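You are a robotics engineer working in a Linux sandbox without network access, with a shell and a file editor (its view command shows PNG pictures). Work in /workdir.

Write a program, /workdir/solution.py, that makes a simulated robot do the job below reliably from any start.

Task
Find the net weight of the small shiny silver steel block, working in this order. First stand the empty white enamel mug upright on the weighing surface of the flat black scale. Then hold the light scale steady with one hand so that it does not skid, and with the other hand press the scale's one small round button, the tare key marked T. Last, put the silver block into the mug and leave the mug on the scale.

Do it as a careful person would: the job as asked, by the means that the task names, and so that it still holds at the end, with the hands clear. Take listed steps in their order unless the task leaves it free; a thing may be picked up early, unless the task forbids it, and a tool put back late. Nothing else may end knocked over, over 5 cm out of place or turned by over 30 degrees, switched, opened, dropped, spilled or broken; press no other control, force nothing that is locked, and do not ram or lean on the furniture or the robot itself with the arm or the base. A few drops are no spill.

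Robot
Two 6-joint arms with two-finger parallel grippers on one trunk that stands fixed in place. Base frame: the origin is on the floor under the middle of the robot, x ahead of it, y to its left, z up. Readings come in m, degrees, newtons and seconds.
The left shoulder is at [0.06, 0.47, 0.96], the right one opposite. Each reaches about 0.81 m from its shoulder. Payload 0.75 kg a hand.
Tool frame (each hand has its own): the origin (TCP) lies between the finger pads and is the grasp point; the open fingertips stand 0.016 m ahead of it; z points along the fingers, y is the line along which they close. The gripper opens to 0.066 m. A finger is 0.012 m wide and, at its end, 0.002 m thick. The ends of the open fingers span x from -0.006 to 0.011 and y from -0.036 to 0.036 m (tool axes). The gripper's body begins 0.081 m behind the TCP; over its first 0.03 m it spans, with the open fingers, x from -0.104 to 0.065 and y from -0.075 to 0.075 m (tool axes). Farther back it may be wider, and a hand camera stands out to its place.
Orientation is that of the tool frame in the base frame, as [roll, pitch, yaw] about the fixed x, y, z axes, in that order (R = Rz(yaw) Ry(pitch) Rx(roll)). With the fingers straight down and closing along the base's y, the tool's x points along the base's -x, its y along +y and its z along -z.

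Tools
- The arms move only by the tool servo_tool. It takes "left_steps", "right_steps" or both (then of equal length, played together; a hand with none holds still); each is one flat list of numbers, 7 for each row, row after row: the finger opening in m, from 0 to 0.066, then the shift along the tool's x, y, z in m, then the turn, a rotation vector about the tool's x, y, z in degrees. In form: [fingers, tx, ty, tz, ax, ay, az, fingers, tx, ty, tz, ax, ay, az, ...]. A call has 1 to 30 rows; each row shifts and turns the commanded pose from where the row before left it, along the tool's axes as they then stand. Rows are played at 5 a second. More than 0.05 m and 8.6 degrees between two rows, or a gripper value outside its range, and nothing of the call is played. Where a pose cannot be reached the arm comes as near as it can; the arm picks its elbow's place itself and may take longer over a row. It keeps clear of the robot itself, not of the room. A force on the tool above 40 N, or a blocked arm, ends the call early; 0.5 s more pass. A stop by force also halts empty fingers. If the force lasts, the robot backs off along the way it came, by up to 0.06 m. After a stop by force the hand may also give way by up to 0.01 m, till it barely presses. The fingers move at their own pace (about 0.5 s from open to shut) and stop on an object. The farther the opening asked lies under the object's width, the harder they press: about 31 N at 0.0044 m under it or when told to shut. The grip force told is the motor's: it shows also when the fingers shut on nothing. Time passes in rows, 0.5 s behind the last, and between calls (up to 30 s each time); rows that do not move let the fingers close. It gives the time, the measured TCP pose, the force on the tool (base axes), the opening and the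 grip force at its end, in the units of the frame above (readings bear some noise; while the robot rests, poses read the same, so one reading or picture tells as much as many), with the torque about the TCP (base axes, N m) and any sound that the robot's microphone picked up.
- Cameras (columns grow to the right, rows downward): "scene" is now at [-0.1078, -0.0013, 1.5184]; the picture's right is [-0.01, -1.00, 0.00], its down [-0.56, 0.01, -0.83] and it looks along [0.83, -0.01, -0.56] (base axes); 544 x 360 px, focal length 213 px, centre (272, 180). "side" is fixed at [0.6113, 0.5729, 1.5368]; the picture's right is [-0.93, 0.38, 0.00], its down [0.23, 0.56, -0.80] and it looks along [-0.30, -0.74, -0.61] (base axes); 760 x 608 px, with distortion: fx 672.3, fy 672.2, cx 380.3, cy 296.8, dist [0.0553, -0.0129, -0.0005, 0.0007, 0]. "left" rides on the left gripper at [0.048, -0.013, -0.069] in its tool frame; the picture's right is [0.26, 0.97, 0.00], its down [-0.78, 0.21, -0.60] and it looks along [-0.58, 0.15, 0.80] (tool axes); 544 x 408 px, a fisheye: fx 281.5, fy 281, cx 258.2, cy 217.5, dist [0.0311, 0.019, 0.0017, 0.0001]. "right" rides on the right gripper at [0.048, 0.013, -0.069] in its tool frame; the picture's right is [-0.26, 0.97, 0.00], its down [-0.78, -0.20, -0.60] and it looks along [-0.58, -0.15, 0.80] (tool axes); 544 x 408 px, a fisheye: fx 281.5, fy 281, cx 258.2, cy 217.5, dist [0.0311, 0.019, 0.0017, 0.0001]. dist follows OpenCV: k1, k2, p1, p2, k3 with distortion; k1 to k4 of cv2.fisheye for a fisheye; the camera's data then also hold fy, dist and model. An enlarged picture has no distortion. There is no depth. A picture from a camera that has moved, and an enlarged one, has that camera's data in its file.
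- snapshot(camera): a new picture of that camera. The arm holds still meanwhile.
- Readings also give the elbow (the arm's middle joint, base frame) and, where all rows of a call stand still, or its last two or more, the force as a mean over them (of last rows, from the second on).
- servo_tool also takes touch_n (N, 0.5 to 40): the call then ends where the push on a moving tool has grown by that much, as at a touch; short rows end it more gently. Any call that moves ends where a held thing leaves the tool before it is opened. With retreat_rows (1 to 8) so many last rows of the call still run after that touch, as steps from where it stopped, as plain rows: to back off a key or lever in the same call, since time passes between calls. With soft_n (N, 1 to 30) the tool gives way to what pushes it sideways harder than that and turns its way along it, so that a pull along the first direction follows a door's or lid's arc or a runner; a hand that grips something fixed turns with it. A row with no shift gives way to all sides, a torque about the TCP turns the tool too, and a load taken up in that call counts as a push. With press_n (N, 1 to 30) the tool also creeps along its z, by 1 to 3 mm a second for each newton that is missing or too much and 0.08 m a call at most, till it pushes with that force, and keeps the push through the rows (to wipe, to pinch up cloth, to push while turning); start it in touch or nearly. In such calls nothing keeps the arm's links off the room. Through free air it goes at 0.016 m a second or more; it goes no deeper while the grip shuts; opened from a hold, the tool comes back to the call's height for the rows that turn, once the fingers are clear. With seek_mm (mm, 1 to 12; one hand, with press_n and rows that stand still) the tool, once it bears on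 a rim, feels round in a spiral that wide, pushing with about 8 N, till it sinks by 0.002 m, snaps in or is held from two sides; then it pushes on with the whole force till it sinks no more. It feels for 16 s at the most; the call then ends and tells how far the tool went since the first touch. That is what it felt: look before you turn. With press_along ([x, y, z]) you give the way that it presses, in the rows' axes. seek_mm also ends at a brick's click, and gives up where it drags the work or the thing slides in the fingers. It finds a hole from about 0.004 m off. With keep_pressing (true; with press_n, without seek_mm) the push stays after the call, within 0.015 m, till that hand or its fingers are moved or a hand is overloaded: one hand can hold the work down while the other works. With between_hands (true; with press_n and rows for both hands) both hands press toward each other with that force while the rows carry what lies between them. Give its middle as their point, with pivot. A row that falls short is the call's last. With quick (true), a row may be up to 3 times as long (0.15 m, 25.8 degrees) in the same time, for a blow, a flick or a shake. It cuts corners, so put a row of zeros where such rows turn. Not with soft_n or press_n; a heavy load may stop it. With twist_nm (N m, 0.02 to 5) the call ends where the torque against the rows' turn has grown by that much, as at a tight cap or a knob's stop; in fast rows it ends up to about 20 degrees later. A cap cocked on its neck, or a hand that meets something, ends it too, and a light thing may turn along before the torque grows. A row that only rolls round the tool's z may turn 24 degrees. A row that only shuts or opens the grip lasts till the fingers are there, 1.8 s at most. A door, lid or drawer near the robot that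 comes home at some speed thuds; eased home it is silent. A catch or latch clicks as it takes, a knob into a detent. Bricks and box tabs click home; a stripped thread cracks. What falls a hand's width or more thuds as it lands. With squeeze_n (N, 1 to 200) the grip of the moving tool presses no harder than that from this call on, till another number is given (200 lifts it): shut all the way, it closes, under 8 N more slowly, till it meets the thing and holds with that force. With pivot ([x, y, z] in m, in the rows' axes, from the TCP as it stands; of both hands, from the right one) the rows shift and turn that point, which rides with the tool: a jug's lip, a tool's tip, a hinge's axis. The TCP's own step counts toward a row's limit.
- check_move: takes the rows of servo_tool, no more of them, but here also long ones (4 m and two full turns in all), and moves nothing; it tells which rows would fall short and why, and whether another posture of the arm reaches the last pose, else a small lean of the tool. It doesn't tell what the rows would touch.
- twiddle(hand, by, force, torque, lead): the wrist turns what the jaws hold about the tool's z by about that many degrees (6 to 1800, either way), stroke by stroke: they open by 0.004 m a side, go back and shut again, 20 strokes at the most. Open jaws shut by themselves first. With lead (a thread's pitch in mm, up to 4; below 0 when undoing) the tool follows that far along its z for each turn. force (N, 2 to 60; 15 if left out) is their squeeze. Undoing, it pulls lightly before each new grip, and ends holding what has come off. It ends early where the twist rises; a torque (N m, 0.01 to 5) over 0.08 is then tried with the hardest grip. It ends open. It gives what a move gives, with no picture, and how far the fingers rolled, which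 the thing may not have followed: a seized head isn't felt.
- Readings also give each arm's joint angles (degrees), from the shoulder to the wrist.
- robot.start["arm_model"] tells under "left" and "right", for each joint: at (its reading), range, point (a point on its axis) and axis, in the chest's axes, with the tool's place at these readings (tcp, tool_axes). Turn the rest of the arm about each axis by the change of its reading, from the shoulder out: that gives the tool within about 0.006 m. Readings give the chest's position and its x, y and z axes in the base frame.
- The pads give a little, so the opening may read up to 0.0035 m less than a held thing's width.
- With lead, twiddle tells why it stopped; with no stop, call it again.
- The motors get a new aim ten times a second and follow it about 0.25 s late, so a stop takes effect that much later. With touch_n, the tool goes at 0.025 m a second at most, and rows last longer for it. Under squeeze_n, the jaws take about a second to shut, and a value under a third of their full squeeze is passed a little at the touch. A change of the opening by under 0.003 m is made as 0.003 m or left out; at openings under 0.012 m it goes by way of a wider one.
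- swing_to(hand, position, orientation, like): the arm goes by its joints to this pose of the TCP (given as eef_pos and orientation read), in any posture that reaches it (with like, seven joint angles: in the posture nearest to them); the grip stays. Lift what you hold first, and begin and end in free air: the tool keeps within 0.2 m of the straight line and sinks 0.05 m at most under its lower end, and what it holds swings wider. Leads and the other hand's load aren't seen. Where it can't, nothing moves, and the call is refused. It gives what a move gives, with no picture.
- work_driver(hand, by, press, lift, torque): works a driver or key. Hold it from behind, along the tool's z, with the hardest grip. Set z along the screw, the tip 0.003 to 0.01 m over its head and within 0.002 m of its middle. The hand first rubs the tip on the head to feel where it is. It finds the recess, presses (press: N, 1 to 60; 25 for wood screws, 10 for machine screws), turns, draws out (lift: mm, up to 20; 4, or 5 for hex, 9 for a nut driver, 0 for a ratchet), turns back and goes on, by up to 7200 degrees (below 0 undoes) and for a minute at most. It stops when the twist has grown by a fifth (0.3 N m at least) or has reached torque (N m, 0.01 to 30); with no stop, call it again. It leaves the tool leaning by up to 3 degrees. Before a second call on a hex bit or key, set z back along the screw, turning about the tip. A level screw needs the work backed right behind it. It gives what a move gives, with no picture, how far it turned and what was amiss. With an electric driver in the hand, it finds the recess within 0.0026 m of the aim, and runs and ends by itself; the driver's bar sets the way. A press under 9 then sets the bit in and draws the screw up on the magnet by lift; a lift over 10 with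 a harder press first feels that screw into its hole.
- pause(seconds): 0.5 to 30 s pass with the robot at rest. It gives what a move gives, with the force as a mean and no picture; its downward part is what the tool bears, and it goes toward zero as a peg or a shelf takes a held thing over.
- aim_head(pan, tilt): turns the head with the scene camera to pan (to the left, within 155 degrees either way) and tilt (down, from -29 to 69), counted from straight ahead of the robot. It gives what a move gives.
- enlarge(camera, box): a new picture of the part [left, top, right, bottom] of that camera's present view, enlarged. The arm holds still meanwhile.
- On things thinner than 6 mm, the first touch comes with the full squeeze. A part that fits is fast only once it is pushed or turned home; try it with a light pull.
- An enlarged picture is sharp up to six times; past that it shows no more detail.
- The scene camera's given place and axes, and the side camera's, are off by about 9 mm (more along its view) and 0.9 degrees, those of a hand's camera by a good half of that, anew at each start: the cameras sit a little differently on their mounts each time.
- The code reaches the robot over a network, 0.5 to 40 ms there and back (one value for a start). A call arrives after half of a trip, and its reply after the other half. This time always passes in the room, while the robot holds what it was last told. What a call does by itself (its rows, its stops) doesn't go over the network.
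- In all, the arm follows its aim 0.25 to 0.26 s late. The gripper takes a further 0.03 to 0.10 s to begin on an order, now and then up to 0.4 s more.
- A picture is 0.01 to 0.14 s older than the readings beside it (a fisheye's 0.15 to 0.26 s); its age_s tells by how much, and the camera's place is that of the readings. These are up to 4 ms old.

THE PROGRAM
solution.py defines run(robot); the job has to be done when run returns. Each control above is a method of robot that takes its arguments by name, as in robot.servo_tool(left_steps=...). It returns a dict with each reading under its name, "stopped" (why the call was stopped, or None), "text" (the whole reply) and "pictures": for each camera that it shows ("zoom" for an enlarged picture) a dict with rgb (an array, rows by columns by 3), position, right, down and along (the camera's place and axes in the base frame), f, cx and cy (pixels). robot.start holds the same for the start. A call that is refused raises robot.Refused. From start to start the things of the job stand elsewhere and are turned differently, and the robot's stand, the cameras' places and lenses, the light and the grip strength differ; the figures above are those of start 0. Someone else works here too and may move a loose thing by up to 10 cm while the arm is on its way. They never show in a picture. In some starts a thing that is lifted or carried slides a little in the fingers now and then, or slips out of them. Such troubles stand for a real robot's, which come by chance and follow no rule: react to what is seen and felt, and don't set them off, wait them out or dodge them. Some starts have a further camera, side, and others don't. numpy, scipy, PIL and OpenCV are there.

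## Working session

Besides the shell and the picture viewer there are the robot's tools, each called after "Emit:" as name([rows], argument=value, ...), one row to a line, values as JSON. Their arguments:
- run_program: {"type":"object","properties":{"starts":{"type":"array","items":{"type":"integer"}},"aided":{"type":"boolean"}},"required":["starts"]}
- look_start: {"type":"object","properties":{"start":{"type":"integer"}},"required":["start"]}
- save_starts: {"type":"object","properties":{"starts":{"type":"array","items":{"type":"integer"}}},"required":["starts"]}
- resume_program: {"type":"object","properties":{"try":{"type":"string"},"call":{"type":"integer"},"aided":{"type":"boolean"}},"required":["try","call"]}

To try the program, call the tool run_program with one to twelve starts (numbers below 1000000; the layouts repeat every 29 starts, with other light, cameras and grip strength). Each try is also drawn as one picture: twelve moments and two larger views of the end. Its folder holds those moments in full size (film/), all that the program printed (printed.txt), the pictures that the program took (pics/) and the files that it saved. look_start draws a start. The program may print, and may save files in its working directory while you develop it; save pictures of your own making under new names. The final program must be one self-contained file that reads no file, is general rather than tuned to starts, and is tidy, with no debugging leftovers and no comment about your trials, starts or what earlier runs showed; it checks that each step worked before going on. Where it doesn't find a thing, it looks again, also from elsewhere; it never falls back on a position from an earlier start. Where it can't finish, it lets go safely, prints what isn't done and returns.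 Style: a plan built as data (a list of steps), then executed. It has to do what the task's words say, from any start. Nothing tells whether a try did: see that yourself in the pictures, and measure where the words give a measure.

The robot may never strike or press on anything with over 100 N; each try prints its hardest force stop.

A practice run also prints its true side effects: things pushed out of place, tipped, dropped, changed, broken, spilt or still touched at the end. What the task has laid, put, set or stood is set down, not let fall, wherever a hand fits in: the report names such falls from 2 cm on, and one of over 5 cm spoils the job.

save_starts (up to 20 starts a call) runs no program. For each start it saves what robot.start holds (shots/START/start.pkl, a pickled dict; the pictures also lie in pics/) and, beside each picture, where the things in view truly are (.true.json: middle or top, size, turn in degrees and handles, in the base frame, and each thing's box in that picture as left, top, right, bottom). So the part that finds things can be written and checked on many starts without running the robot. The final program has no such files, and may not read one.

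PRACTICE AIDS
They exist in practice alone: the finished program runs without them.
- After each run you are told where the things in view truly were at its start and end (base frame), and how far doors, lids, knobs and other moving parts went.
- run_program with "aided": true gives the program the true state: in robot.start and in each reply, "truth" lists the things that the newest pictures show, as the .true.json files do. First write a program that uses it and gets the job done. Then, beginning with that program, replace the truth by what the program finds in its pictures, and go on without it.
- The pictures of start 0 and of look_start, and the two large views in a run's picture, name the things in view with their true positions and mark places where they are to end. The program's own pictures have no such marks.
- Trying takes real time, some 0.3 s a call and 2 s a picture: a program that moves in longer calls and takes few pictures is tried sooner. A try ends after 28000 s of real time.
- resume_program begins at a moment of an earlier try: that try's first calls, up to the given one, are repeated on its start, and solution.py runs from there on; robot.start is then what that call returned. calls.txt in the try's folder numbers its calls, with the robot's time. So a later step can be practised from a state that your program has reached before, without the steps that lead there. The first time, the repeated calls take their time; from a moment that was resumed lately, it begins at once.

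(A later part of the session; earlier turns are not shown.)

```bash
cd /workdir && cat src/p3_bench.py
```

```text
# ------------------------------------------------------------------------------------------- bench

HOVER, MUG_HOVER = 0.045, 0.08
GRID_STEP = 0.01
GRID = lattice(np.arange(0.2, 0.85, GRID_STEP), np.arange(-0.55, 0.6, GRID_STEP), BENCH_Z + np.arange(0, 0.3, GRID_STEP))

Choice = namedtuple("Choice", "cost index")


def least(costs, count):
    """The indices of the least finite costs, that many at most."""
    return np.argsort(costs)[:min(count, np.isfinite(costs).sum())]


class Bench:
    """What is known of the things on the bench, as the hand that last looked at the scale sees it."""

    def __init__(self):
        self.poses, self.kinds = {}, {"scale": SCALE, "mug": MUG}
        self.end_evidence = 0.0
        self.grid_corner = GRID[0, 0, 0]
        self.to_clutter = self.to_bare_edge = np.ones(GRID.shape[:3])

    @property
    def z(self):
        return self.poses["scale"].p[2] - SCALE_SIZE[2] if "scale" in self.poses else BENCH_Z

    def shift(self, by):
        self.poses = {name: pose.shifted(by) for name, pose in self.poses.items()}
        self.grid_corner = self.grid_corner + by

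    def without(self, name):
        rest = copy(self)
        rest.poses = {other: pose for other, pose in self.poses.items() if other != name}
        return rest

    def on_scale(self, place, margin=0.0):
        return (np.abs(self.poses["scale"].inverse()(place)[:2]) < SCALE_SIZE[:2] / 2 - margin).all()

    def ground(self, place):
        """The height of what a thing at this place stands on."""
        return self.z + SCALE_SIZE[2] * self.on_scale(place)

    def masked(self, view, *names):
        """A copy of the view that leaves out these things."""
        view = view.copy()
        for name in self.poses.keys() & names:
            outline, height = self.kinds[name].edges[0], self.kinds[name].size[2]
            top = self.poses[name](outline.points + 0.004 * outline.outward)
            view.hide(np.vstack([top + 0.003 * UP, top - height * UP]))
            if name == "mug":
                view.hide(self.poses[name](box_points((0.04, -0.013, -0.07), (0.08, 0.013, -0.005))))
        return view

    def hide_overhang(self, view):
        """Leaves out the parts of the scale's outline that have no bare top beside them."""
        outline = SCALE.edges[0]
        beside = self.poses["scale"](outline.points + 0.008 * outline.outward)
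        for point in beside[self.lookup(self.to_bare_edge, beside) == 0]:
            view.hide(point + 0.015 * CORNERS)

    def right_way_round(self, view, scale):
        """The scale's pose with the display at the end that this and all earlier pictures speak for."""
        ends = [scale, scale * level((0, 0, 0), np.pi)]
        if "scale" in self.poses and np.cos(scale.yaw - self.poses["scale"].yaw) < 0:
            ends.reverse()
        total = self.end_evidence + display_evidence(view, ends[0]) - display_evidence(view, ends[1])
        self.end_evidence = abs(total)
        return ends[int(total < 0)]

    def map_clutter(self, view):
        """Takes as clutter whatever could stand, from the bench up, behind the bulky things in the view."""
        mark_bench(view)
        cells = GRID.reshape(len(GRID), -1, 3)
        bulky, bare = (view.at(name, cells).reshape(GRID.shape[:3]) > 0.5 for name in ("bulky", "bare"))
        standing = np.cumprod(bulky, axis=2).astype(bool)
        standing[-1, -1] = True
        self.grid_corner = GRID[0, 0, 0]
        self.to_clutter = GRID_STEP * distance_transform_edt(~standing)
        self.to_bare_edge = GRID_STEP * distance_transform_edt(bare[:, :, :1])

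    def lookup(self, table, points):
        return map_coordinates(table, np.moveaxis((points - self.grid_corner) / GRID_STEP, -1, 0), order=1, mode="nearest")

    def clutter_gap(self, points):
        return self.lookup(self.to_clutter, points)

    def distances(self, points):
        """How far the points are from each of the things."""
        found = {"bench": points[..., 2] - self.z}
        for name, pose in self.poses.items():
            local, size = pose.inverse()(points), self.kinds[name].size
            if name == "mug":
                found["mug"] = np.hypot(np.maximum(apart(local, 0) - MUG_OUTER, 0), np.maximum(local[..., 2], 0))
                found["handle"] = box_distance(local, (0.059, 0, -0.038), np.array([0.017, 0.009, 0.03]))
            else:
                found[name] = box_distance(local, -UP * size[2] / 2, size / 2)
        return found

    def blindness(self, cameras, target):
        """The cost of the mug standing between each camera and the target."""
        if target is None or "mug" not in self.poses or apart(self.poses["mug"].p, target) < MUG_OUTER:
            return 0
        return 5 * np.maximum(1 - self.distances(np.linspace(target, cameras, 12))["mug"].min(axis=0) / 0.03, 0)

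    def crowding(self, arm, poses, opening, touched=(), other=None):
        """The cost of how near the arm comes to things, in the poses and on its way down to them."""
        stages = [arm.shape(stage, opening) for stage in (poses, backed_off(poses, HOVER), arm.within_reach(poses.shifted(0.09 * UP), EASY_REACH))]
        cost = np.zeros(len(poses.p))
        for points, comfort, exempt in zip((np.hstack(part) for part in zip(*stages)), (0.012, 0.025), (("bench", *touched), ())):
            for name, distance in self.distances(points).items():
                if name not in exempt:
                    room = comfort / 2 if name == "bench" else comfort
                    cost += 5 * ramp(distance.min(axis=1), room, room / 7)
            overlap = np.maximum(1 - self.clutter_gap(points) / (comfort + 0.015), 0) ** 2
            cost += 6 * overlap.max(axis=1) + 30 * overlap.mean(axis=1)
            if other is not None:
                cost += 4 * ramp(cKDTree(other).query(points, distance_upper_bound=0.08)[0].min(axis=1).clip(0, 1), 0.07, 0.025)
        return cost

    def cheapest(self, arm, poses, cost, opening, hover=HOVER, watch=None, **surroundings):
        """The pose with the least sum of the given cost, the arm's strain, its camera's blindness and its crowding."""
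        cost = cost + arm.effort(poses, hover) + self.blindness(backed_off(poses, hover)(arm.mount.pose.p), watch)
        order = least(cost, len(cost))
        best = Choice(np.inf, 0)
        for first in range(0, len(order), 150):
            chunk = order[first:first + 150]
            if cost[chunk[0]] >= best.cost:
                break
            total = cost[chunk] + self.crowding(arm, poses[chunk], opening, **surroundings)
            best = min(best, Choice(total.min(), chunk[total.argmin()]))
        return best


# ---------------------------------------------------------------------------------------- planning

HEADINGS = np.arange(0, 360, 10) * DEG
RELEASE_PLAY = 0.006
SLIM = 0.03  # stands for the opening of fingers that come down shut
LEANING_REACH = 0.75  # from the shoulder to the fingertips, as seen from above
MARGIN_SPOTS = box_points(SCALE_MARGIN - [0.012, 0.011, 0], SCALE_MARGIN + [0.012, 0.011, 0], (3, 3, 1))

# Grips are tool poses in the frame of the thing that they hold. A move's goal is a tool pose in the frame of
# the scale, or of the mug where the block goes into it. Holds, presses and pushes are in the scale's frame too.
Grips = namedtuple("Grips", "poses widths opening cost")
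Move = namedtuple("Move", "cost arm grip width opening goal")
Tare = namedtuple("Tare", "cost holder hold pinched presser press")
Push = namedtuple("Push", "cost start way")


def plan_view(bench, arm, target, distance, shunned):
    """A pose from which the hand's camera sees the target steeply, and not as from the shunned places; or None."""
    heading, pitch, slant, farther = combinations(HEADINGS[::2], np.arange(-20, 61, 10) * DEG,
                                                  np.array([15, 22, 29]) * DEG, [1, 1.25, 1.6, 2.1])
    sight = np.column_stack([-np.sin(slant), 0 * slant, np.cos(slant)])
    poses = anchored(attitude(heading, pitch), arm.mount.pose.p + sight * distance * farther[:, None], target)
    sides = unit(poses(arm.mount.pose.p) - target)
    cost = 8 * ramp(angle_between(sides, UP), 0, 75 * DEG) + 1.5 * (farther - 1)
    cost += ramp(poses.p[:, 2], target[2] + 0.08, target[2] + 0.04)
    for place in shunned:
        cost += 12 * np.maximum(1 - angle_between(sides, unit(place - target)) / (40 * DEG), 0)
    choice = bench.cheapest(arm, poses, cost, WIDE, hover=0, watch=target)
    return poses[choice.index] if choice.cost < np.inf else None


def rim_grips():
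    """Pinches of the mug's wall, with the part of the fingers below the rim centred on the tangent."""
    heading, pitch, side = combinations(HEADINGS, np.array([-24, -12, 0, 12, 22, 30, 37]) * DEG, [1, -1])
    R = attitude(heading, pitch)
    tips = 0.04 * side[:, None] * R[..., 1] + (0.0215 * np.tan(pitch) - 0.002)[:, None] * ray(heading) - 0.022 * UP
    return Grips(anchored(R, TIP, tips), np.full(len(R), 0.006), 0.044, (pitch / (30 * DEG)) ** 2)


def block_grips(size):
    """Grips across the block; slanted ones let it hang lower than the fingers later on."""
    quarter, pitch = combinations(np.arange(4), np.array([-40, -25, 0, 25, 38, 50]) * DEG)
    heading, slant = quarter * np.pi / 2, np.sin(pitch)
    tips = -0.004 * slant[:, None] * ray(heading) + (0.005 * np.abs(slant) - 0.012)[:, None] * UP
    widths = size[1 - quarter % 2]
    return Grips(anchored(attitude(heading, pitch), TIP, tips), widths, min(size[1] + 0.028, WIDE), 60 * (widths - size[1]))


def usable_grips(bench, arm, name):
    """The grips by which the arm can take a thing, with all that they cost."""
    grips = rim_grips() if name == "mug" else block_grips(bench.kinds[name].size)
    poses = bench.poses[name] * grips.poses
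    cost = grips.cost + arm.effort(poses, HOVER)
    usable = np.isfinite(cost)
    if usable.any():
        touched = [name, "scale"] if bench.on_scale(bench.poses[name].p) else [name]
        cost[usable] += bench.crowding(arm, poses[usable], grips.opening, touched)
    usable = np.isfinite(cost)
    return Grips(grips.poses[usable], grips.widths[usable], grips.opening, cost[usable])


def plan_move(bench, arm, name, spots, spot_cost):
    """The best way for the arm to take a thing and stand it on one of the spots, turned any way."""
    grips = usable_grips(bench, arm, name)
    slants = grips.poses.R[:, 2, 0].round(2)
    shortlist = [i for slant in np.unique(slants) for i in least(np.where(slants == slant, grips.cost, np.inf), 6)]
    grip, spot, yaw = combinations(shortlist, least(spot_cost, 30), HEADINGS)
    if not len(grip):
        return Move(np.inf, arm, *[None] * 4)
    R = turn(UP * yaw[:, None])
    tops = spots[spot] + UP * bench.kinds[name].size[2]
    goals = Pose(tops + (R @ grips.poses.p[grip][..., None])[..., 0], R @ grips.poses.R[grip])
    cost, rest = grips.cost[grip] + spot_cost[spot], bench.without(name)
    if name == "mug":
        handles = tops + 0.075 * ray(yaw) - 0.05 * UP
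        cost += 2 * ramp(apart(handles, bench.poses["scale"](SCALE_KEY)), 0.12, 0)
        cost += 3 * ramp(np.minimum(rest.clutter_gap(handles), 0.03), 0.03, -0.001)
    cost, i = rest.cheapest(arm, goals, cost, grips.opening)
    return Move(cost, arm, grips.poses[grip[i]], grips.widths[grip[i]], grips.opening, bench.poses["scale"].inverse() * goals[i])


def plan_mug_to_pan(bench, arm):
    """The mug goes near the middle of the pan, drawn away from the key if a hand has to reach past it."""
    scale, away = bench.poses["scale"], unit((SCALE_PAN - SCALE_KEY) * [1, 1, 0])
    radius, angle = combinations([0, 0.01, 0.018], bearing(away) + np.arange(0, 360, 45) * DEG)
    offsets = np.unique(radius[:, None] * ray(angle), axis=0)
    ideal = 0.018 * away * (apart(scale(SCALE_KEY), arm.shoulder) > apart(scale(SCALE_PAN), arm.shoulder) + 0.03)
    return plan_move(bench, arm, "mug", scale(SCALE_PAN + offsets), 1.5 * (apart(offsets, ideal) / 0.019) ** 2)


def plan_hand_over(bench, arm, name, taker):
    """A move of the thing to a free spot where the other arm reaches it well; the mug may wait on the scale."""
    spots = GRID[::2, ::2, 0].reshape(-1, 3) - GRID[0, 0, 0] + bench.grid_corner
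    radius = bench.kinds[name].size[0] / 2
    cost = 3 * ramp(bench.lookup(bench.to_bare_edge, spots) - radius, 0.04, 0.0)
    for other, distance in bench.without(name).distances(spots + 0.01 * UP).items():
        if other != "bench":
            cost += 3 * ramp(distance - radius, 0.04, 0.012)
    if name == "mug":
        local = box_points([-0.036, -0.055, 0], [0.036, 0.061, 0], (5, 7, 1))
        spots = np.vstack([spots, bench.poses["scale"](local)])
        cost = np.append(cost, 1 + ramp(apart(local, SCALE_KEY) - radius, 0.05, 0.025))
    cost += sum(3 * ramp(apart(spots, each.shoulder), 0.5, 0.7) for each in (arm, taker))
    return plan_move(bench, arm, name, spots, cost)


def lowest_fit(grip, width, size, pitch):
    """The tool's place, from the middle of the rim, that brings a held block lowest into the mug at heading nil."""
    R = attitude(0.0, pitch)
    fingers = finger_points(width + RELEASE_PLAY, 50).reshape(-1, 3) @ R.T
    block = grip.inverse()(box_points(-size / [2, 2, 1], size * [0.5, 0.5, 0])) @ R.T
    way_out = backed_off(Pose(R=R), 1).p
    for rim in np.arange(block[:, 2].min() + MUG_DEPTH - 0.004, block[:, 2].mean(), -0.002):
        inside = np.vstack([fingers[fingers[:, 2] < rim], block])
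        entering = inside + np.maximum(rim - inside[:, 2:], 0) * way_out / way_out[2]
        middle, radius = cv2.minEnclosingCircle(np.vstack([inside, entering])[:, :2].astype(np.float32))
        if radius < MUG_INNER - 0.0015:
            return -np.array([*middle, rim]), MUG_DEPTH - rim + block[:, 2].mean() - BLOCK_SIZES[0][2] / 2
    return 0 * UP, np.inf


def plan_block_to_mug(bench, arm):
    """The grip on the block and the pose in the mug that leave it the least way to fall."""
    grips, pitches = usable_grips(bench, arm, "block"), np.arange(-32, 41, 8) * DEG
    if not len(grips.cost):
        return Move(np.inf, arm, *[None] * 4)
    fits = [lowest_fit(grip, width, bench.kinds["block"].size, pitch)
            for grip, width in zip(grips.poses, grips.widths) for pitch in pitches]
    grip, pitch, heading = combinations(np.arange(len(grips.cost)), pitches, HEADINGS)
    places, falls = (np.repeat(values, len(HEADINGS), axis=0) for values in zip(*fits))
    goals = Pose(bench.poses["mug"].p + (turn(UP * heading[:, None]) @ places[..., None])[..., 0], attitude(heading, pitch))
    cost = grips.cost[grip] + 6 * ramp(falls, 0.015, 0.052)
    cost, i = bench.without("block").cheapest(arm, goals, cost, 0.03, hover=MUG_HOVER, touched=["mug"])
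    return Move(cost, arm, grips.poses[grip[i]], grips.widths[grip[i]], grips.opening, bench.poses["mug"].inverse() * goals[i])


def fingertip_poses(points, banks):
    """Poses with the lowest edge of the shut fingers at each of the points, and the cost of their lean."""
    pitches = np.array([-30, -20, -10, 0, 10, 20, 30, 38, 45, 51, 56, 60]) * DEG
    point, heading, pitch, bank = combinations(np.arange(len(points)), HEADINGS, pitches, banks)
    R = attitude(heading, pitch, bank)
    edges = TIP + np.clip(pitch / (10 * DEG), -1, 1)[:, None] * [0.005, 0, 0]
    return anchored(R, edges, points[point]), 3 * ramp(angle_between(R[..., 2], -UP), 0, 62 * DEG), points[point]


def margin_holds():
    """Fingertips pressed on the margin beside the display, where nothing is weighed, grouped by their lean."""
    poses, cost, points = fingertip_poses(MARGIN_SPOTS, [0])
    sector = np.round(bearing(poses.R[..., 2]) / (45 * DEG)) % 8
    return [(poses[sector == k], (cost + ramp(apart(points, SCALE_MARGIN), 0, 0.017))[sector == k], False) for k in range(8)]


def corner_holds():
    """Pinches across each corner of the scale's plate; they are less firm, but do not weigh on it either."""
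    skew, pitch = combinations(np.arange(-20, 21, 5) * DEG, np.arange(0, 57, 8) * DEG)
    cut = ray(45 * DEG - skew)
    d = (0.011 - 0.01 * np.sin(pitch)) / (np.cos(pitch) + 0.379 * np.sin(pitch))
    touch = np.column_stack([-0.0014 - 0.379 * d, 0 * d, TIP[2] - d])
    cost = 5 + 2 * (skew / (20 * DEG)) ** 2 + (pitch / (50 * DEG)) ** 2
    return [(anchored(attitude(bearing(-signs * cut[:, [1, 0, 2]]), pitch), touch,
                      signs * (SCALE_SIZE / 2 - 0.001 - 0.0235 * cut) - 0.002 * UP), cost, True) for signs in CORNERS]


def plan_tare(bench, holder, presser):
    """The best way for one hand to hold the scale and for the other to get at the key."""
    scale = bench.poses["scale"]
    at_key = {"watch": scale(SCALE_KEY), "touched": ["scale"]}
    presses, press_cost, _ = fingertip_poses(SCALE_KEY[None], np.arange(-30, 31, 15) * DEG)
    alone = bench.cheapest(presser, scale * presses, press_cost, SLIM, **at_key).cost
    best = Tare(np.inf, holder, None, False, presser, None)
    for holds, cost, pinched in margin_holds() + corner_holds():
        opening = WIDE if pinched else SLIM
        if cost.min() + alone < best.cost:
            hold = bench.cheapest(holder, scale * holds, cost, opening, touched=["scale"])
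            if hold.cost + alone < best.cost:
                other = np.vstack(holder.shape(scale * holds[hold.index], opening))
                press = bench.cheapest(presser, scale * presses, press_cost, SLIM, other=other, **at_key)
                if hold.cost + press.cost < best.cost:
                    best = Tare(hold.cost + press.cost, holder, holds[hold.index], pinched, presser, presses[press.index])
    return best


def way_into_reach(bench, arm):
    """The way from the nearest place where the arm could hold or press the scale to the end of its reach."""
    places = bench.poses["scale"](np.vstack([SCALE_KEY, MARGIN_SPOTS, CORNERS * (SCALE_SIZE / 2 - 0.015)]))
    nearest = places[apart(places, arm.shoulder).argmin()]
    return apart(nearest, arm.shoulder) - LEANING_REACH, ray(bearing(arm.shoulder - nearest))


def plan_push(bench, arm, taker):
    """A short push on the middle of one of the scale's sides that brings it within the taker's reach."""
    scale, (lack, direction) = bench.poses["scale"], way_into_reach(bench, taker)
    rest, best = bench.without("scale"), Push(np.inf, None, None)
    for inward in ray(np.arange(4) * 90 * DEG):
        gain = direction @ scale.R @ inward
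        if gain > 0.5:
            way = inward * np.clip(lack / gain + 0.005, 0.01, 0.04)
            outline = scale(SCALE.edges[0].points + way - 0.005 * UP)
            room = min(distance.min() for name, distance in rest.distances(outline).items())
            poses, cost, _ = fingertip_poses((-inward * (SCALE_SIZE / 2 + 0.022) - 0.012 * UP)[None], [0])
            cost += 10 * (1 - gain) + 5 * ramp(room, 0.008, 0) + 5 * ramp(rest.clutter_gap(outline).min(), 0.01, -0.005)
            choice = bench.cheapest(arm, scale * poses, cost, 0.0)
            if choice.cost < best.cost:
                gap = bench.distances((scale * poses[choice.index])(finger_points(0.0, 40).reshape(-1, 3)))["scale"].min()
                best = Push(choice.cost, poses[choice.index], way + gap * inward)
    return best
```

```bash
cd /workdir && cat src/p4_job.py
```

```text
# --------------------------------------------------------------------------------------------- job

HEAD_AIMS = ((5, 46), (-20, 50), (30, 50))
LIGHT_SQUEEZE = 2
FAIR_SIGHT = 35  # so many points of the mug's rim rule out a chance match

Load = namedtuple("Load", "name arm move origin")


class Job:
    """The steps of the job, and the looking and handling that they are made of."""

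    def __init__(self, robot):
        self.robot, self.bench = robot, Bench()
        self.arms = [Arm(robot, side) for side in SHOULDERS]
        self.head_aim = self.overview = self.scale_for_head = self.load = self.awkward = self.net_weight = None
        self.head_error, self.poor_looks = Pose(), []
        self.scale_checked = self.tared = self.block_lifted = self.block_released = False

    # Looking with the head.

    def turn_head(self, aim):
        if aim != self.head_aim:
            self.robot.aim_head(pan=aim[0], tilt=aim[1])
            self.head_aim, self.overview = aim, self.robot.snapshot(camera="scene")["pictures"]["scene"]

    def head_view(self, points):
        """An enlarged picture from the head that takes in the points."""
        pixels = View(self.overview, self.head_error * camera_of(self.overview)).project(points)
        full = np.array(self.overview["rgb"].shape[1::-1])
        half = full / 2 * np.clip((np.ptp(pixels, axis=0) / full).max(), 1 / 6, 1)
        middle = np.clip((pixels.min(axis=0) + pixels.max(axis=0)) / 2, half, full - half)
        picture = self.robot.enlarge(camera="scene", box=[*map(float, [*middle - half, *middle + half])])["pictures"]["zoom"]
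        return View(picture, self.head_error * camera_of(picture))

    def survey(self):
        """Finds the scale, the mug, the clutter and the block afresh, with the arms out of the way."""
        self.stand_back()
        self.head_error, self.scale_for_head = Pose(), None
        for aim in HEAD_AIMS:
            self.turn_head(aim)
            view = self.head_view(WORK_MIDDLE + box_points([-0.2, -0.36, 0], [0.27, 0.36, 0]))
            if self.find_scale(view, WORK_MIDDLE, WORK_SPAN):
                self.head_error = view.camera * camera_of(view.lens).inverse()
                self.scale_for_head = self.bench.poses["scale"].p
                break
        else:
            self.search("scale", self.find_scale)
        if not self.find_mug(view, WORK_MIDDLE, WORK_SPAN):
            self.search("mug", self.find_mug)
        self.bench.map_clutter(self.bench.masked(view, "scale", "mug"))
        self.find_block(view, WORK_MIDDLE, WORK_SPAN)

    def find_scale(self, view, middle, span):
        """Also sets the view's camera right by the scale lying level."""
        found = locate(view, SCALE, middle + UP * SCALE_SIZE[2], span, rise=0.015, tilt=0.012)
        if found:
            seen = self.bench.right_way_round(view, found.pose)
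            self.bench.poses["scale"] = level([*seen.p[:2], BENCH_Z + SCALE_SIZE[2]], seen.yaw)
            view.camera = self.bench.poses["scale"] * seen.inverse() * view.camera
        return bool(found)

    def find_mug(self, view, middle, span):
        bench = self.bench
        for ground in (bench.z + SCALE_SIZE[2], bench.z):
            found = locate(view, MUG, np.array([*middle[:2], ground + MUG_HEIGHT]), span)
            if found and found.count >= FAIR_SIGHT and (ground == bench.z or bench.on_scale(found.pose.p)):
                known = bench.poses.get("mug")
                unmoved = known is not None and ground > bench.z and apart(known.p, found.pose.p) < 0.04
                bench.poses["mug"] = level(found.pose.p, known.yaw if unmoved else handle_bearing(view, found.pose.p))
                return True
        return False

    def find_block(self, view, middle, span):
        """Seeks the block on the bench, flat or on a side, and then on the scale."""
        bench, scale = self.bench, self.bench.poses["scale"]
        bench.poses.pop("block", None)
        off_scale, on_scale = bench.masked(view, "mug", "scale"), bench.masked(view, "mug")
        on_scale.hide(scale(SCALE.edges[1].points))
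        for kinds, rest, ground, around in ((BLOCKS_ON_BENCH, off_scale, np.array([*middle[:2], bench.z]), span),
                                            (BLOCKS_ON_SCALE, on_scale, scale.p, (0.12, 0.12))):
            for kind in kinds:
                found = locate(rest, kind, ground + UP * kind.size[2], around)
                if found and self.may_be_block(rest, found.pose, kinds is BLOCKS_ON_SCALE):
                    bench.poses["block"], bench.kinds["block"] = level(found.pose.p, found.pose.yaw), kind
                    return True
        return False

    def may_be_block(self, view, pose, on_scale):
        """Rules out what is coloured or part of the clutter, and spots where a hand has looked thrice in vain."""
        face = view.at("red", pose(box_points([-0.012, -0.005, 0], [0.012, 0.005, 0], (5, 3, 1)))[None])
        return (self.bench.on_scale(pose.p) == on_scale and self.bench.clutter_gap(pose.p[None])[0] > 0.015
                and (face > 0.15).mean() < 0.2 and len(self.poor_places(pose.p)) < 3)

    def check_scale_stayed(self):
        """Looks past the arm and its load whether someone has moved the scale since the survey."""
        arm, known = self.load.arm, self.scale_for_head
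        if known is not None:
            view = self.head_view(known + 0.2 * CORNERS)
            for points in (*arm.shape(arm.pose, arm.width), self.load_outline()):
                view.hide(points + known - self.bench.poses["scale"].p)
            found = locate(view, SCALE, known, (0.11, 0.11))
            if found and apart(found.pose.p, known) > 0.02:
                raise Setback("the scale has been moved")

    def weigh(self):
        """The grams that the display shows to the head or else to a hand; None if neither can read it."""
        bench, display = self.bench, self.bench.poses["scale"](SCALE_DISPLAY)
        arm = self.nearest_arm(display)
        view = self.head_view(display + box_points(-0.04, [0.04] * 3))
        for looks_left in (3, 2, 1, 0):
            grams = read_display(bench.masked(view, "mug"), bench.poses["scale"]) if view else None
            if grams is not None or not looks_left:
                return grams
            self.look_from_above(arm, display, 0.17)
            self.poor_looks.append((display, arm.camera.p))
            view = self.measure(arm, "scale")

    # Looking with a hand.

    def poor_places(self, target):
        """The places from which a camera has looked at this spot in vain."""
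        return [place for spot, place in self.poor_looks if apart(spot, target) < 0.025]

    def look_from_above(self, arm, target, distance):
        pose = plan_view(self.bench, arm, target, distance, self.poor_places(target))
        if pose is None:
            raise Setback(f"the {arm.side} hand can't get a view of its work")
        arm.travel(pose, WIDE)

    def search(self, name, find):
        """Looks for a thing from above, spot by spot."""
        for x, y in ((0.42, 0.1), (0.6, 0.15), (0.45, 0.3), (0.42, -0.12), (0.58, -0.12)):
            arm, spot = self.arms[int(y < 0)], np.array([x, y, BENCH_Z])
            self.stand_back(but=arm)
            self.look_from_above(arm, spot, 0.25)
            if find(arm.view(), spot, (0.16, 0.16)):
                return
        raise Setback(f"the {name} was not found")

    def measure(self, arm, name, other=None):
        """Measures the scale, if it shows, and the named thing with the hand's camera; returns the view or None."""
        bench, view = self.bench, arm.view()
        if other:
            for points in (*finger_points(other.width), HAND_BODIES[other.side]):
                view.hide(other.pose(points))
        if self.load:
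            view.hide(self.load_outline())
        seen = {"scale"} if self.measure_scale(arm, view, name == "scale") else set()
        for thing in sorted({name, "mug"} - {"scale"}):
            known, kind, rise = bench.poses[thing], bench.kinds[thing], 0.004
            if "scale" in seen:
                known = level([*known.p[:2], bench.ground(known.p) + kind.size[2]], known.yaw)
                rise = 0.001 + 0.01 * apart(known.p, bench.poses["scale"].p)
            found = relocate(view, kind, known, rise, 0.005)
            if found and (thing == name or found.count >= FAIR_SIGHT):
                bench.poses[thing] = level(found.pose.p, (found.pose if thing == "block" else known).yaw)
                seen.add(thing)
        if name in seen:
            return view
        self.poor_looks.append((bench.poses[name].p, arm.camera.p))

    def measure_scale(self, arm, view, needed):
        """The scale lies level, so a good sight of it also tells how the hand truly leans."""
        bench, known = self.bench, self.bench.poses["scale"]
        clear = bench.masked(view, "mug")
        bench.hide_overhang(clear)
        found = relocate(clear, SCALE, known, 0.004, arm.lean_doubt())
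        if found and found.count > 0.55 * len(SCALE.edges[0].points):
            found = fit(clear, SCALE.edges, bench.right_way_round(clear, found.pose), [0.02] * 3 + [0.1] * 3, (5, 3, 3))
            arm.learn_lean(found, found.pose.yaw + np.sin(2 * (known.yaw - found.pose.yaw)) / 2)
            found = found._replace(pose=arm.camera * view.camera.inverse() * found.pose)
            view.camera = clear.camera = arm.camera
        elif not (found and needed):
            return False
        scale = fit(clear, SCALE.edges, level(found.pose.p, found.pose.yaw), [0.01, 0.01, 0.004, 0.001, 0.001, 0.02], (8, 5, 3)).pose
        bench.shift(scale.p - known.p)
        bench.poses["scale"] = level(scale.p, scale.yaw)
        return True

    def inspect(self, arm, name):
        self.look_from_above(arm, self.bench.poses[name].p, 0.22 if name == "scale" else 0.17)
        view = self.measure(arm, name)
        if not view:
            raise Setback(f"the {name} is not where it was")
        return view

    def close_in(self, arm, name, relative, hover=HOVER, other=None):
        """Hovers near a pose that is given in a thing's frame, measures the thing again and returns the pose.

        If the thing was missed from here before and yet found in the same spot, the earlier measure stands.
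        """
        known = self.bench.poses[name]
        if name == "scale":  # a grazing sight of it misleads
            hover += max(0.115 - backed_off(relative, hover)(arm.mount.pose.p)[2], 0)
        arm.travel(backed_off(known * relative, hover), None if self.load else WIDE)
        blind = any(apart(place, arm.camera.p) < 0.025 for place in self.poor_places(known.p))
        if not (self.measure(arm, name, other) or blind):
            raise Setback(f"the {name} is not where it was")
        goal = self.bench.poses[name] * relative
        if apart(goal.p, known(relative.p)) > 0.025:
            raise Setback(f"the {name} has been moved")
        return goal

    # Handling.

    def pick(self, name, move):
        arm = move.arm
        goal = self.close_in(arm, name, move.grip)
        arm.grip(move.opening)
        if arm.approach(goal) > 0.005:
            raise Setback(f"the fingers met something on their way to the {name}")
        arm.grip(0)
        self.load = Load(name, arm, move, goal)
        self.check_load()

    def check_load(self):
        name, arm, move, _ = self.load
        if not -0.0045 < arm.width - move.width < 0.008:
            raise Setback(f"the {name} is not well in the fingers")

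    def load_outline(self):
        name, arm, move, _ = self.load
        size = self.bench.kinds[name].size
        corners = box_points(-size / [2, 2, 1] - 0.004, size * [0.5, 0.5, 0] + 0.004)
        return (arm.pose * move.grip.inverse())(corners)

    def low_way(self, start, goal):
        """Stations that take the load from start to above the goal, a little higher than the scale."""
        name, arm, move, _ = self.load
        height = self.bench.z + 0.045 + self.bench.kinds[name].size[2] + move.grip.p[2]
        start, end = (pose.shifted(UP * (height - pose.p[2])) for pose in (start, goal))
        return [start, *arm.between(start, end, 0.02)[::-4][::-1]]

    def deliver(self):
        """Takes the load to its goal and stands it there."""
        name, arm, move, origin = self.load
        goal = self.bench.poses["scale"] * move.goal
        for station in self.low_way(origin, goal):
            arm.nudge(station, pace=0.02)
            self.check_load()
        self.check_scale_stayed()
        self.set_down(goal)
        self.bench.poses[name] = goal * move.grip.inverse()

    def put_back(self):
        """Stands the load where it came from; the mug, which may hang askew, is kept low on the way."""
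        name, arm, _, origin = self.load
        if apart(arm.pose.p, origin.p) > 0.015:
            if name == "mug":
                for station in self.low_way(arm.pose, origin):
                    arm.nudge(station, pace=0.02)
            else:
                arm.travel(backed_off(origin, 0.02), pace=0.02)
        self.set_down(origin)

    def set_down(self, goal):
        _, arm, move, _ = self.load
        arm.approach(goal.shifted(-0.002 * UP))
        self.load = None
        arm.grip(min(move.width + 0.024, WIDE))

    def choose_arm(self, name, plan, destination, bearable):
        """The arm that is to move a thing. If that is hard for both, one first brings it within the other's reach."""
        move = min((plan(self.bench, arm) for arm in self.arms), key=lambda m: m.cost)
        taker = self.nearest_arm(destination)
        giver = self.other(taker)
        cost = np.inf if name == self.awkward else move.cost
        if cost < bearable or plan_hand_over(self.bench, giver, name, taker).cost + bearable / 3 >= cost:
            return move.arm if move.cost < np.inf else taker
        self.stand_back(but=giver)
        self.inspect(giver, "scale")
        self.inspect(giver, name)
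        self.pick(name, feasible(plan_hand_over(self.bench, giver, name, taker), f"the {name} is out of reach"))
        self.deliver()
        return taker

    def fetch(self, name, plan, destination, bearable):
        """Picks a thing up by the grip that the plan for its way needs."""
        arm = self.choose_arm(name, plan, destination, bearable)
        self.stand_back(but=arm)
        self.inspect(arm, "scale")
        self.inspect(arm, name)
        move = plan(self.bench, arm)
        self.awkward = name if move.cost == np.inf else None
        self.pick(name, feasible(move, f"the {name} can't be brought to its place"))

    def other(self, arm):
        return self.arms[arm is self.arms[0]]

    def nearest_arm(self, place):
        return min(self.arms, key=lambda arm: apart(arm.shoulder, place))

    def stand_back(self, but=None):
        """Lets go of everything, with what is still held put back where it came from, and parks the arms."""
        if self.load and self.load.arm.width > 0.0005:
            self.put_back()
        self.load = None
        for arm in self.arms:
            if arm is not but:
                if arm.squeeze != FULL_SQUEEZE:
                    arm.grip(WIDE)
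                arm.park()

    # The steps.

    def scale_in_reach(self):
        return self.scale_checked or max(way_into_reach(self.bench, arm)[0] for arm in self.arms) < -0.012

    def bring_scale(self):
        """Pushes the scale a little way over if it is too far for one of the hands."""
        bench = self.bench
        arm = self.nearest_arm(bench.poses["scale"].p)
        self.inspect(arm, "scale")
        if way_into_reach(bench, self.other(arm))[0] > 0:
            push = plan_push(bench, arm, self.other(arm))
            if push.cost < np.inf:
                start = self.close_in(arm, "scale", push.start)
                arm.grip(0)
                arm.approach(start)
                self.scale_checked = True
                for part in (0.3, 0.55, 0.8, 1, 0.6):
                    arm.nudge(start.shifted(part * bench.poses["scale"].R @ push.way), pace=0.005)
        self.scale_checked = True

    def mug_stands(self):
        off = self.bench.poses["scale"].inverse()(self.bench.poses["mug"].p) - SCALE_PAN
        return np.abs(off[:2]).max() < 0.028

    def stand_mug(self):
        self.fetch("mug", plan_mug_to_pan, self.bench.poses["scale"](SCALE_PAN), bearable=4)
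        self.tared = self.tared and self.block_released
        self.deliver()

    def is_tared(self):
        return self.tared

    def tare(self):
        """Each hand errs in its own way, so each goes by the place where it has itself seen the scale."""
        bench, places = self.bench, {}
        near = self.nearest_arm(bench.poses["scale"].p)
        for arm in (self.other(near), near):
            self.stand_back(but=arm)
            self.inspect(arm, "scale")
            places[arm] = bench.poses["scale"].p
        plan = min((plan_tare(bench, arm, self.other(arm)) for arm in self.arms), key=lambda p: p.cost)
        self.scale_checked = plan.cost < np.inf
        holder, presser = feasible(plan, "the two hands can't both reach the scale").holder, plan.presser
        self.stand_back(but=holder)
        bench.shift(places[holder] - bench.poses["scale"].p)
        self.begin_hold(plan)
        bench.shift(places[presser] - bench.poses["scale"].p)
        key = self.close_in(presser, "scale", plan.press, other=holder)
        if not self.mug_stands():
            raise Setback("the mug has been moved")
        presser.grip(0)
        if presser.approach(key.shifted(0.01 * UP), stages=(0.018, 0.005, 0)) > 0.005:
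            raise Setback("the hand met something on its way to the key")
        if plan.pinched:
            holder.grip(0, LIGHT_SQUEEZE)
        self.check_hold(plan)
        clicked = presser.press(key, 0.02, until_click=True)
        presser.nudge(key.shifted(0.015 * UP))
        self.check_hold(plan)
        if plan.pinched:
            holder.grip(WIDE)
        presser.park()
        self.survey()
        grams = self.weigh()
        self.tared = clicked if grams is None else abs(grams) <= 1
        if not self.tared:
            raise Setback(f"the display shows {grams} g" if clicked else "the key did not click")

    def begin_hold(self, plan):
        """Presses the fingertips on the scale's margin, or sets the open fingers astride its corner."""
        holder = plan.holder
        hold = self.close_in(holder, "scale", plan.hold)
        if plan.pinched:
            if holder.approach(hold) > 0.005:
                raise Setback("the fingers met something on their way to the scale's corner")
            holder.settle()
        else:
            holder.grip(0)
            if holder.approach(hold.shifted(0.005 * UP), stages=(0.02, 0.006, 0)) > 0.005:
                raise Setback("the fingers met something on their way to the scale")
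            holder.press(hold, 0.009)

    def check_hold(self, plan):
        holder = plan.holder
        holder.take(self.robot.pause(seconds=0.5))
        if not (0.02 < holder.width < WIDE - 0.003 if plan.pinched else holder.bearing_on > 0.004):
            raise Setback("the fingers don't hold the scale")

    def block_is_in(self):
        """The block is in the mug if it was let go there, or is seen nowhere on the scale, and weighs on it."""
        bench = self.bench
        if not self.block_lifted:
            return False
        self.net_weight = self.weigh()
        if self.net_weight is None:
            return self.block_released
        if self.net_weight > 50 and not self.block_released:
            self.find_block(self.inspect(self.nearest_arm(bench.poses["mug"].p), "mug"), bench.poses["scale"].p, (0.01, 0.01))
            return "block" not in bench.poses
        return self.net_weight > 50

    def put_block(self):
        bench, self.block_released = self.bench, False
        if "block" not in bench.poses:
            self.search("block", self.find_block)
        self.fetch("block", plan_block_to_mug, bench.poses["mug"].p, bearable=12)
        _, arm, move, _ = self.load
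        self.block_lifted = True
        goal = self.close_in(arm, "mug", move.goal, hover=MUG_HOVER)
        self.check_load()
        if arm.approach(goal, stages=(0.055, 0.03, 0.01, 0)) > 0.015:
            raise Setback("the block did not go into the mug")
        self.check_load()
        self.load = None
        arm.grip(arm.width + RELEASE_PLAY)
        self.block_released = True
        arm.go(backed_off(arm.aim, 0.03), pace=0.01)


def feasible(plan, trouble):
    if plan.cost == np.inf:
        raise Setback(trouble)
    return plan


Step = namedtuple("Step", "words do done tries")

PLAN = [
    Step("have the scale within reach of both hands", Job.bring_scale, Job.scale_in_reach, 3),
    Step("stand the mug on the scale", Job.stand_mug, Job.mug_stands, 7),
    Step("hold the scale and press its tare key", Job.tare, Job.is_tared, 6),
    Step("put the block into the mug", Job.put_block, Job.block_is_in, 7),
]


def run(robot):
    """Looks at the bench, takes the first step of the plan that is not done, and looks again."""
    job, tried, left = Job(robot), Counter(), PLAN
    for _ in range(sum(step.tries for step in PLAN)):
        try:
            job.survey()
            left = list(dropwhile(lambda step: step.done(job), PLAN))
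            if not left or tried[left[0]] == left[0].tries:
                break
            tried[left[0]] += 1
            left[0].do(job)
        except (Setback, robot.Refused) as trouble:
            print(f"Trying to {left[0].words}: {trouble}")
    try:
        job.stand_back()
    except (Setback, robot.Refused) as trouble:
        print(f"Standing back: {trouble}")
    if left:
        print("Not done:", "; ".join(step.words for step in left))
    else:
        print("Done; the display", "could not be read." if job.net_weight is None else f"shows a net weight of {job.net_weight} g.")
```

```bash
cd /workdir && cat dev.py && cat ed.py mk nv sm && cat ms7.py mc.py && cat pv.py && cp -r src old/src_ctx7
```

```text
# ======================================================================================= DEV ONLY
import pickle as _pk, time as _time, traceback as _tb
np.set_printoptions(precision=1, suppress=True, linewidth=200)
_T = {}; _LOG = []; _now = [0]
def _say(*a): open('notes.txt', 'a').write('%3d %5.1f ' % (len(_LOG), _now[0]) + ' '.join(str(v) for v in a) + '\n')
def _things(r):
    t = r.get('truth') or []
    return {o['name']: o for o in (t['things'] if isinstance(t, dict) and 'things' in t else t)}
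def _true(name):
    o = _T.get({'scale': 'parts scale', 'mug': 'enamel mug', 'block': 'steel spacer block'}[name])
    if not o: return None
    p = np.array(o['centre']) + UP * o['size'][2] / 2
    if name == 'mug': p = p - .016 * ray(o['yaw'] * DEG)
    return level(p, o['yaw'] * DEG)
class _Proxy:
    def __init__(s, r): s._r = r; s.start = r.start; s.Refused = r.Refused; _T.update(_things(r.start))
    def __getattr__(s, n):
        f = getattr(s._r, n)
        def g(**k):
            try: r = f(**k)
            except s._r.Refused as e: _say('REFUSED', n, e); raise
            _T.update(_things(r)); _now[0] = r.get('t', _now[0])
            keep = dict(r)
            if n not in ('snapshot', 'enlarge'): keep.pop('pictures', None)
            _LOG.append((n, '', k, keep))
            if r.get('stopped') or 'heard' in r.get('text', ''): _say('   !!', n, r.get('stopped'), r['text'].partition('heard')[2][:60].replace('\n', ' '))
            return r
        return g
def _wrap(cls, name, after):
    f = getattr(cls, name)
    def g(*a, **k):
        out = f(*a, **k); after(out, *a, **k); return out
    setattr(cls, name, g)
def _desc(a, P):
    j = a.posture(P); return '%s[t%d r%d s%.3f]' % (a.side[0], angle_between(P.R[:, 2], -UP) / DEG, j.angles[5] / DEG, j.stretch)
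def _errs(job):
    out = []
    for n, P in job.bench.poses.items():
        t = _true(n)
        if t is not None:
            m = 180 if n == 'block' else 360
            out += [n, (P.p - t.p) * 1e3, '%.1f' % (((P.yaw - t.yaw) / DEG + m / 2) % m - m / 2)]
        else: out += [n, P.p * 1e3]
    return out
_wrap(Arm, 'nudge', lambda o, a, goal, *x, **k: _say('     nudge', a.side[0], 'miss', (a.pose(TIP) - goal(TIP)) * 1e3, 'sag', (a.reading.p - a.aim.p) * 1e3, 'rot', turn_of(a.pose.R @ goal.R.T) / DEG, 'F', _LOG[-1][3][a.side + '_wrist_force'], 'w', a.width))
_wrap(Arm, 'travel', lambda o, a, goal, *x, **k: _say('   travel', _desc(a, goal), goal.p * 1e3, 'sag', (a.reading.p - a.aim.p) * 1e3, 'rot', turn_of(a.pose.R @ goal.R.T) / DEG))
_wrap(Arm, 'grip', lambda o, a, *x, **k: _say('   grip', a.side[0], x, 'w', a.width, _LOG[-1][3][a.side + '_gripper_force'], 'sag', (a.reading.p - a.aim.p) * 1e3))
_wrap(Arm, 'learn_lean', lambda o, a, seen, yaw: _say('     lean', a.side[0], 'seen', turn_of(turn(UP * yaw) @ seen.pose.R.T) / DEG, 'sd', np.sqrt(np.diag(seen.covariance)[3:]) / DEG, 'offs', a.offsets / DEG))
_wrap(Job, 'survey', lambda o, j: _say('SURVEY', *_errs(j), 'end %.1f' % j.bench.end_evidence))
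_wrap(Job, 'measure', lambda o, j, a, n, *x, **k: _say('  MEASURE', a.side[0], n, 'ok' if o else 'FAILED', *_errs(j)))
_wrap(Arm, 'press', lambda o, a, goal, *x, **k: _say('   READ press', a.side[0], o, 'miss', (a.pose(TIP) - goal(TIP)) * 1e3, 'bear %.1f' % (a.bearing_on * 1e3), 'F', _LOG[-1][3][a.side + '_wrist_force'], 'scale', _T and _true('scale').p * 1e3))
_wrap(Job, 'weigh', lambda o, j: _say('READ weigh', o, 'scale', _T and _true('scale').p * 1e3))
_wrap(Job, 'check_hold', lambda o, j, p: _say('   READ hold', p.pinched, 'w', p.holder.width, 'bear %.1f' % (p.holder.bearing_on * 1e3), 'scale', _T and _true('scale').p * 1e3))
_best_fit = best_fit
def best_fit(view, kind, poses, spread):
    poses = list(poses); f = _best_fit(view, kind, poses, spread)
    _LOG.append(('locate', kind.name, dict(camera=(view.camera.p, view.camera.R), poses=[(P.p, P.R) for P in poses], spread=spread, size=kind.size, clear=np.packbits(view.maps['clear'] > 0)), dict(points=None if not f else view.project(f.pose(np.vstack([e.points for e in kind.edges]))))))
    _say('     locate', kind.name, f and '%.2f %d/%d sd %.1f' % (f.share, f.count, len(kind.edges[0].points), 1e3 * np.trace(f.covariance[:2, :2]) ** .5)); return f
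_feasible = feasible
def feasible(plan, trouble):
    _say('  plan', type(plan).__name__, '%.1f' % plan.cost, *(['goal t%d' % (angle_between(plan.goal.R[:, 2], -UP) / DEG), 'grip t%d' % (angle_between(plan.grip.R[:, 2], -UP) / DEG)] if isinstance(plan, Move) and plan.cost < np.inf else [plan.holder.side, plan.pinched] if isinstance(plan, Tare) else []))
    return _feasible(plan, trouble)
_init = Setback.__init__
def _sb(s, *a): _init(s, *a); _say('SETBACK', *a)
Setback.__init__ = _sb
_run = run
def run(robot):
    try: _run(_Proxy(robot))
    except Exception: _say(_tb.format_exc()); raise
    finally: _say('END'); _pk.dump(_LOG, open('log.pkl', 'wb'))
def edit(p,*pairs):
    s=open(p).read()
    for a,b in pairs:
        if isinstance(a,tuple):
            i=s.index(a[0]); j=s.index(a[1],i) if a[1] else len(s); s=s[:i]+b+s[j:]
        else:
            assert s.count(a)==1,(a,s.count(a)); s=s.replace(a,b)
    open(p,'w').write(s)
P1,P2,P3,P4=['/workdir/src/'+n for n in('p1_vision.py','p2_arm.py','p3_bench.py','p4_job.py')]
#!/bin/bash
cd /workdir; cat src/p[0-9]_*.py > lib.py
if [ "$1" = final ]; then cp lib.py solution.py; else cat lib.py dev.py $2 > solution.py; fi
python3 -c "import solution" && wc -l lib.py
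#!/bin/bash
# brief notes: nv RUN [from to] (with a range: everything)
if [ -z "$2" ]; then grep -E 'SURVEY|SETBACK|plan|grip|!!|MEASURE|REFUSED|Error|READ' $1/notes.txt | sed -E 's/ +/ /g; s/np.float64//; s/sag \[[^]]*\]//' | cut -c1-140
else awk -v a=$2 -v b=$3 '$1>=a && $1<=b' $1/notes.txt | sed -E 's/ +/ /g' | cut -c1-150; fi
#!/bin/bash
# one-line summary of each try of a run
for d in runs/$1_*; do echo "== $d $(grep -c . $d/calls.txt) calls"; grep -E 'SETBACK|FAILED|stopped|REFUSED|Error|heard|thud|weigh' $d/notes.txt | sed -E 's/ +/ /g; s/ scale \[.*//' | cut -c1-100 | tr '\n' ';'; echo; done
import pickle,numpy as np,lib; from lib import *
from multiprocessing import Pool
cases=pickle.load(open('/tmp/mugcases.pkl','rb'))
def view_of(c):
    v=View(c['pic'],Pose(*c['k']['camera'])); v.maps['clear']=np.unpackbits(c['k']['clear'])[:v.maps['clear'].size].reshape(v.maps['clear'].shape).astype(np.float32); return v
def f(c):
    v=view_of(c); k=c['k']; p=c['p']; out=[]; el=np.degrees(np.arcsin(unit(v.camera.p-p)[2]))
    for tilt in(.005,.03):
        if c['cam']=='scene':
            g=locate(v,MUG,np.array([.48,.05,p[2]]),WORK_SPAN,tilt=tilt); w=v.copy(); w.hide(p+box_points([-.09,-.09,-.08],[.09,.09,0]))
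            o=max((locate(w,MUG,np.array([.48,.05,z]),WORK_SPAN,tilt=tilt) for z in(.98,.998)),key=lambda o:o.share*(o.count>=35) if o else 0)
        else: g=relocate(v,MUG,Pose(*k['poses'][0]),k['spread'][2],tilt); o=None
        out.append((g and (g.share,g.count,(g.pose.p-p)*1e3,g.pose),o and (o.share,o.count)))
    return c['run'],c['i'],c['cam'],c['named'],el,out
if __name__=='__main__':
    with Pool(2) as p: R=p.map(f,cases,8)
    pickle.dump(R,open('/tmp/R.pkl','wb'))
# collect every logged picture in which the mug was sought, with the truth
import pickle,numpy as np,glob; from lib import *; from data import *
cases=[]
for run in sorted(glob.glob('runs/02[1-9]_*')):
    log=pickle.load(open(run+'/log.pkl','rb')); T={}; seen=set()
    named={int(l.split()[0]) for l in open(run+'/notes.txt') if ' mug ok' in l or ' mug FAILED' in l}
    for i,(n,t,k,r) in enumerate(log):
        if n!='locate': T.update(things(r))
        if n in('enlarge','snapshot'): pic=list(r['pictures'].values())[0]; cam=k['camera']; new=True
        if n=='locate' and t=='mug' and new and T:
            new=False; m=T['enamel mug']; p=np.array([*mug_xy(T),m['centre'][2]+.04]); key=tuple((p*100).round())
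            if (cam!='scene' and len(k['poses'])==4) or (cam=='scene' and key not in seen): cases.append(dict(run=run[5:],i=i+1,cam=cam,pic=pic,k=k,p=p,yaw=m['yaw']*DEG,tilt=m['tilt'],named=i+1 in named))
            if cam=='scene': seen.add(key)
pickle.dump(cases,open('/tmp/mugcases.pkl','wb')); print(len(cases))
# montage of the program's pictures with fits: pv.py RUN cols scale [call numbers]
import sys,pickle,numpy as np,cv2; from mont import mont
log=pickle.load(open(sys.argv[1]+'/log.pkl','rb')); want=[int(a) for a in sys.argv[4:]]
want=[max(i+1 for i,e in enumerate(log[:w]) if e[0] in('snapshot','enlarge')) for w in want]
ims=[];lab=[];cur=None
for i,(n,t,k,r) in enumerate(log):
    if n in('snapshot','enlarge'):
        cur=None
        if (not want and k['camera']!='scene') or i+1 in want:
            cur=((list(r['pictures'].values())[0]['rgb']/255)**.75*255).astype('uint8').copy(); ims.append(cur); lab.append('%d %s'%(i+1,k['camera']))
    elif n=='locate' and cur is not None:
        if r['points'] is not None:
            for u in r['points']:
                if np.abs(u).max()<2000: cv2.circle(cur,(int(u[0]),int(u[1])),1,{'scale':(0,255,0),'mug':(255,0,255),'block':(255,0,0)}[t],-1)
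        m=np.unpackbits(k['clear'])[:cur.shape[0]*cur.shape[1]].reshape(cur.shape[:2])
        cv2.drawContours(cur,cv2.findContours(1-m,cv2.RETR_LIST,cv2.CHAIN_APPROX_SIMPLE)[0],-1,(0,255,255),1)
mont(ims,'/tmp/b.png',int(sys.argv[2]),float(sys.argv[3]),lab)
```

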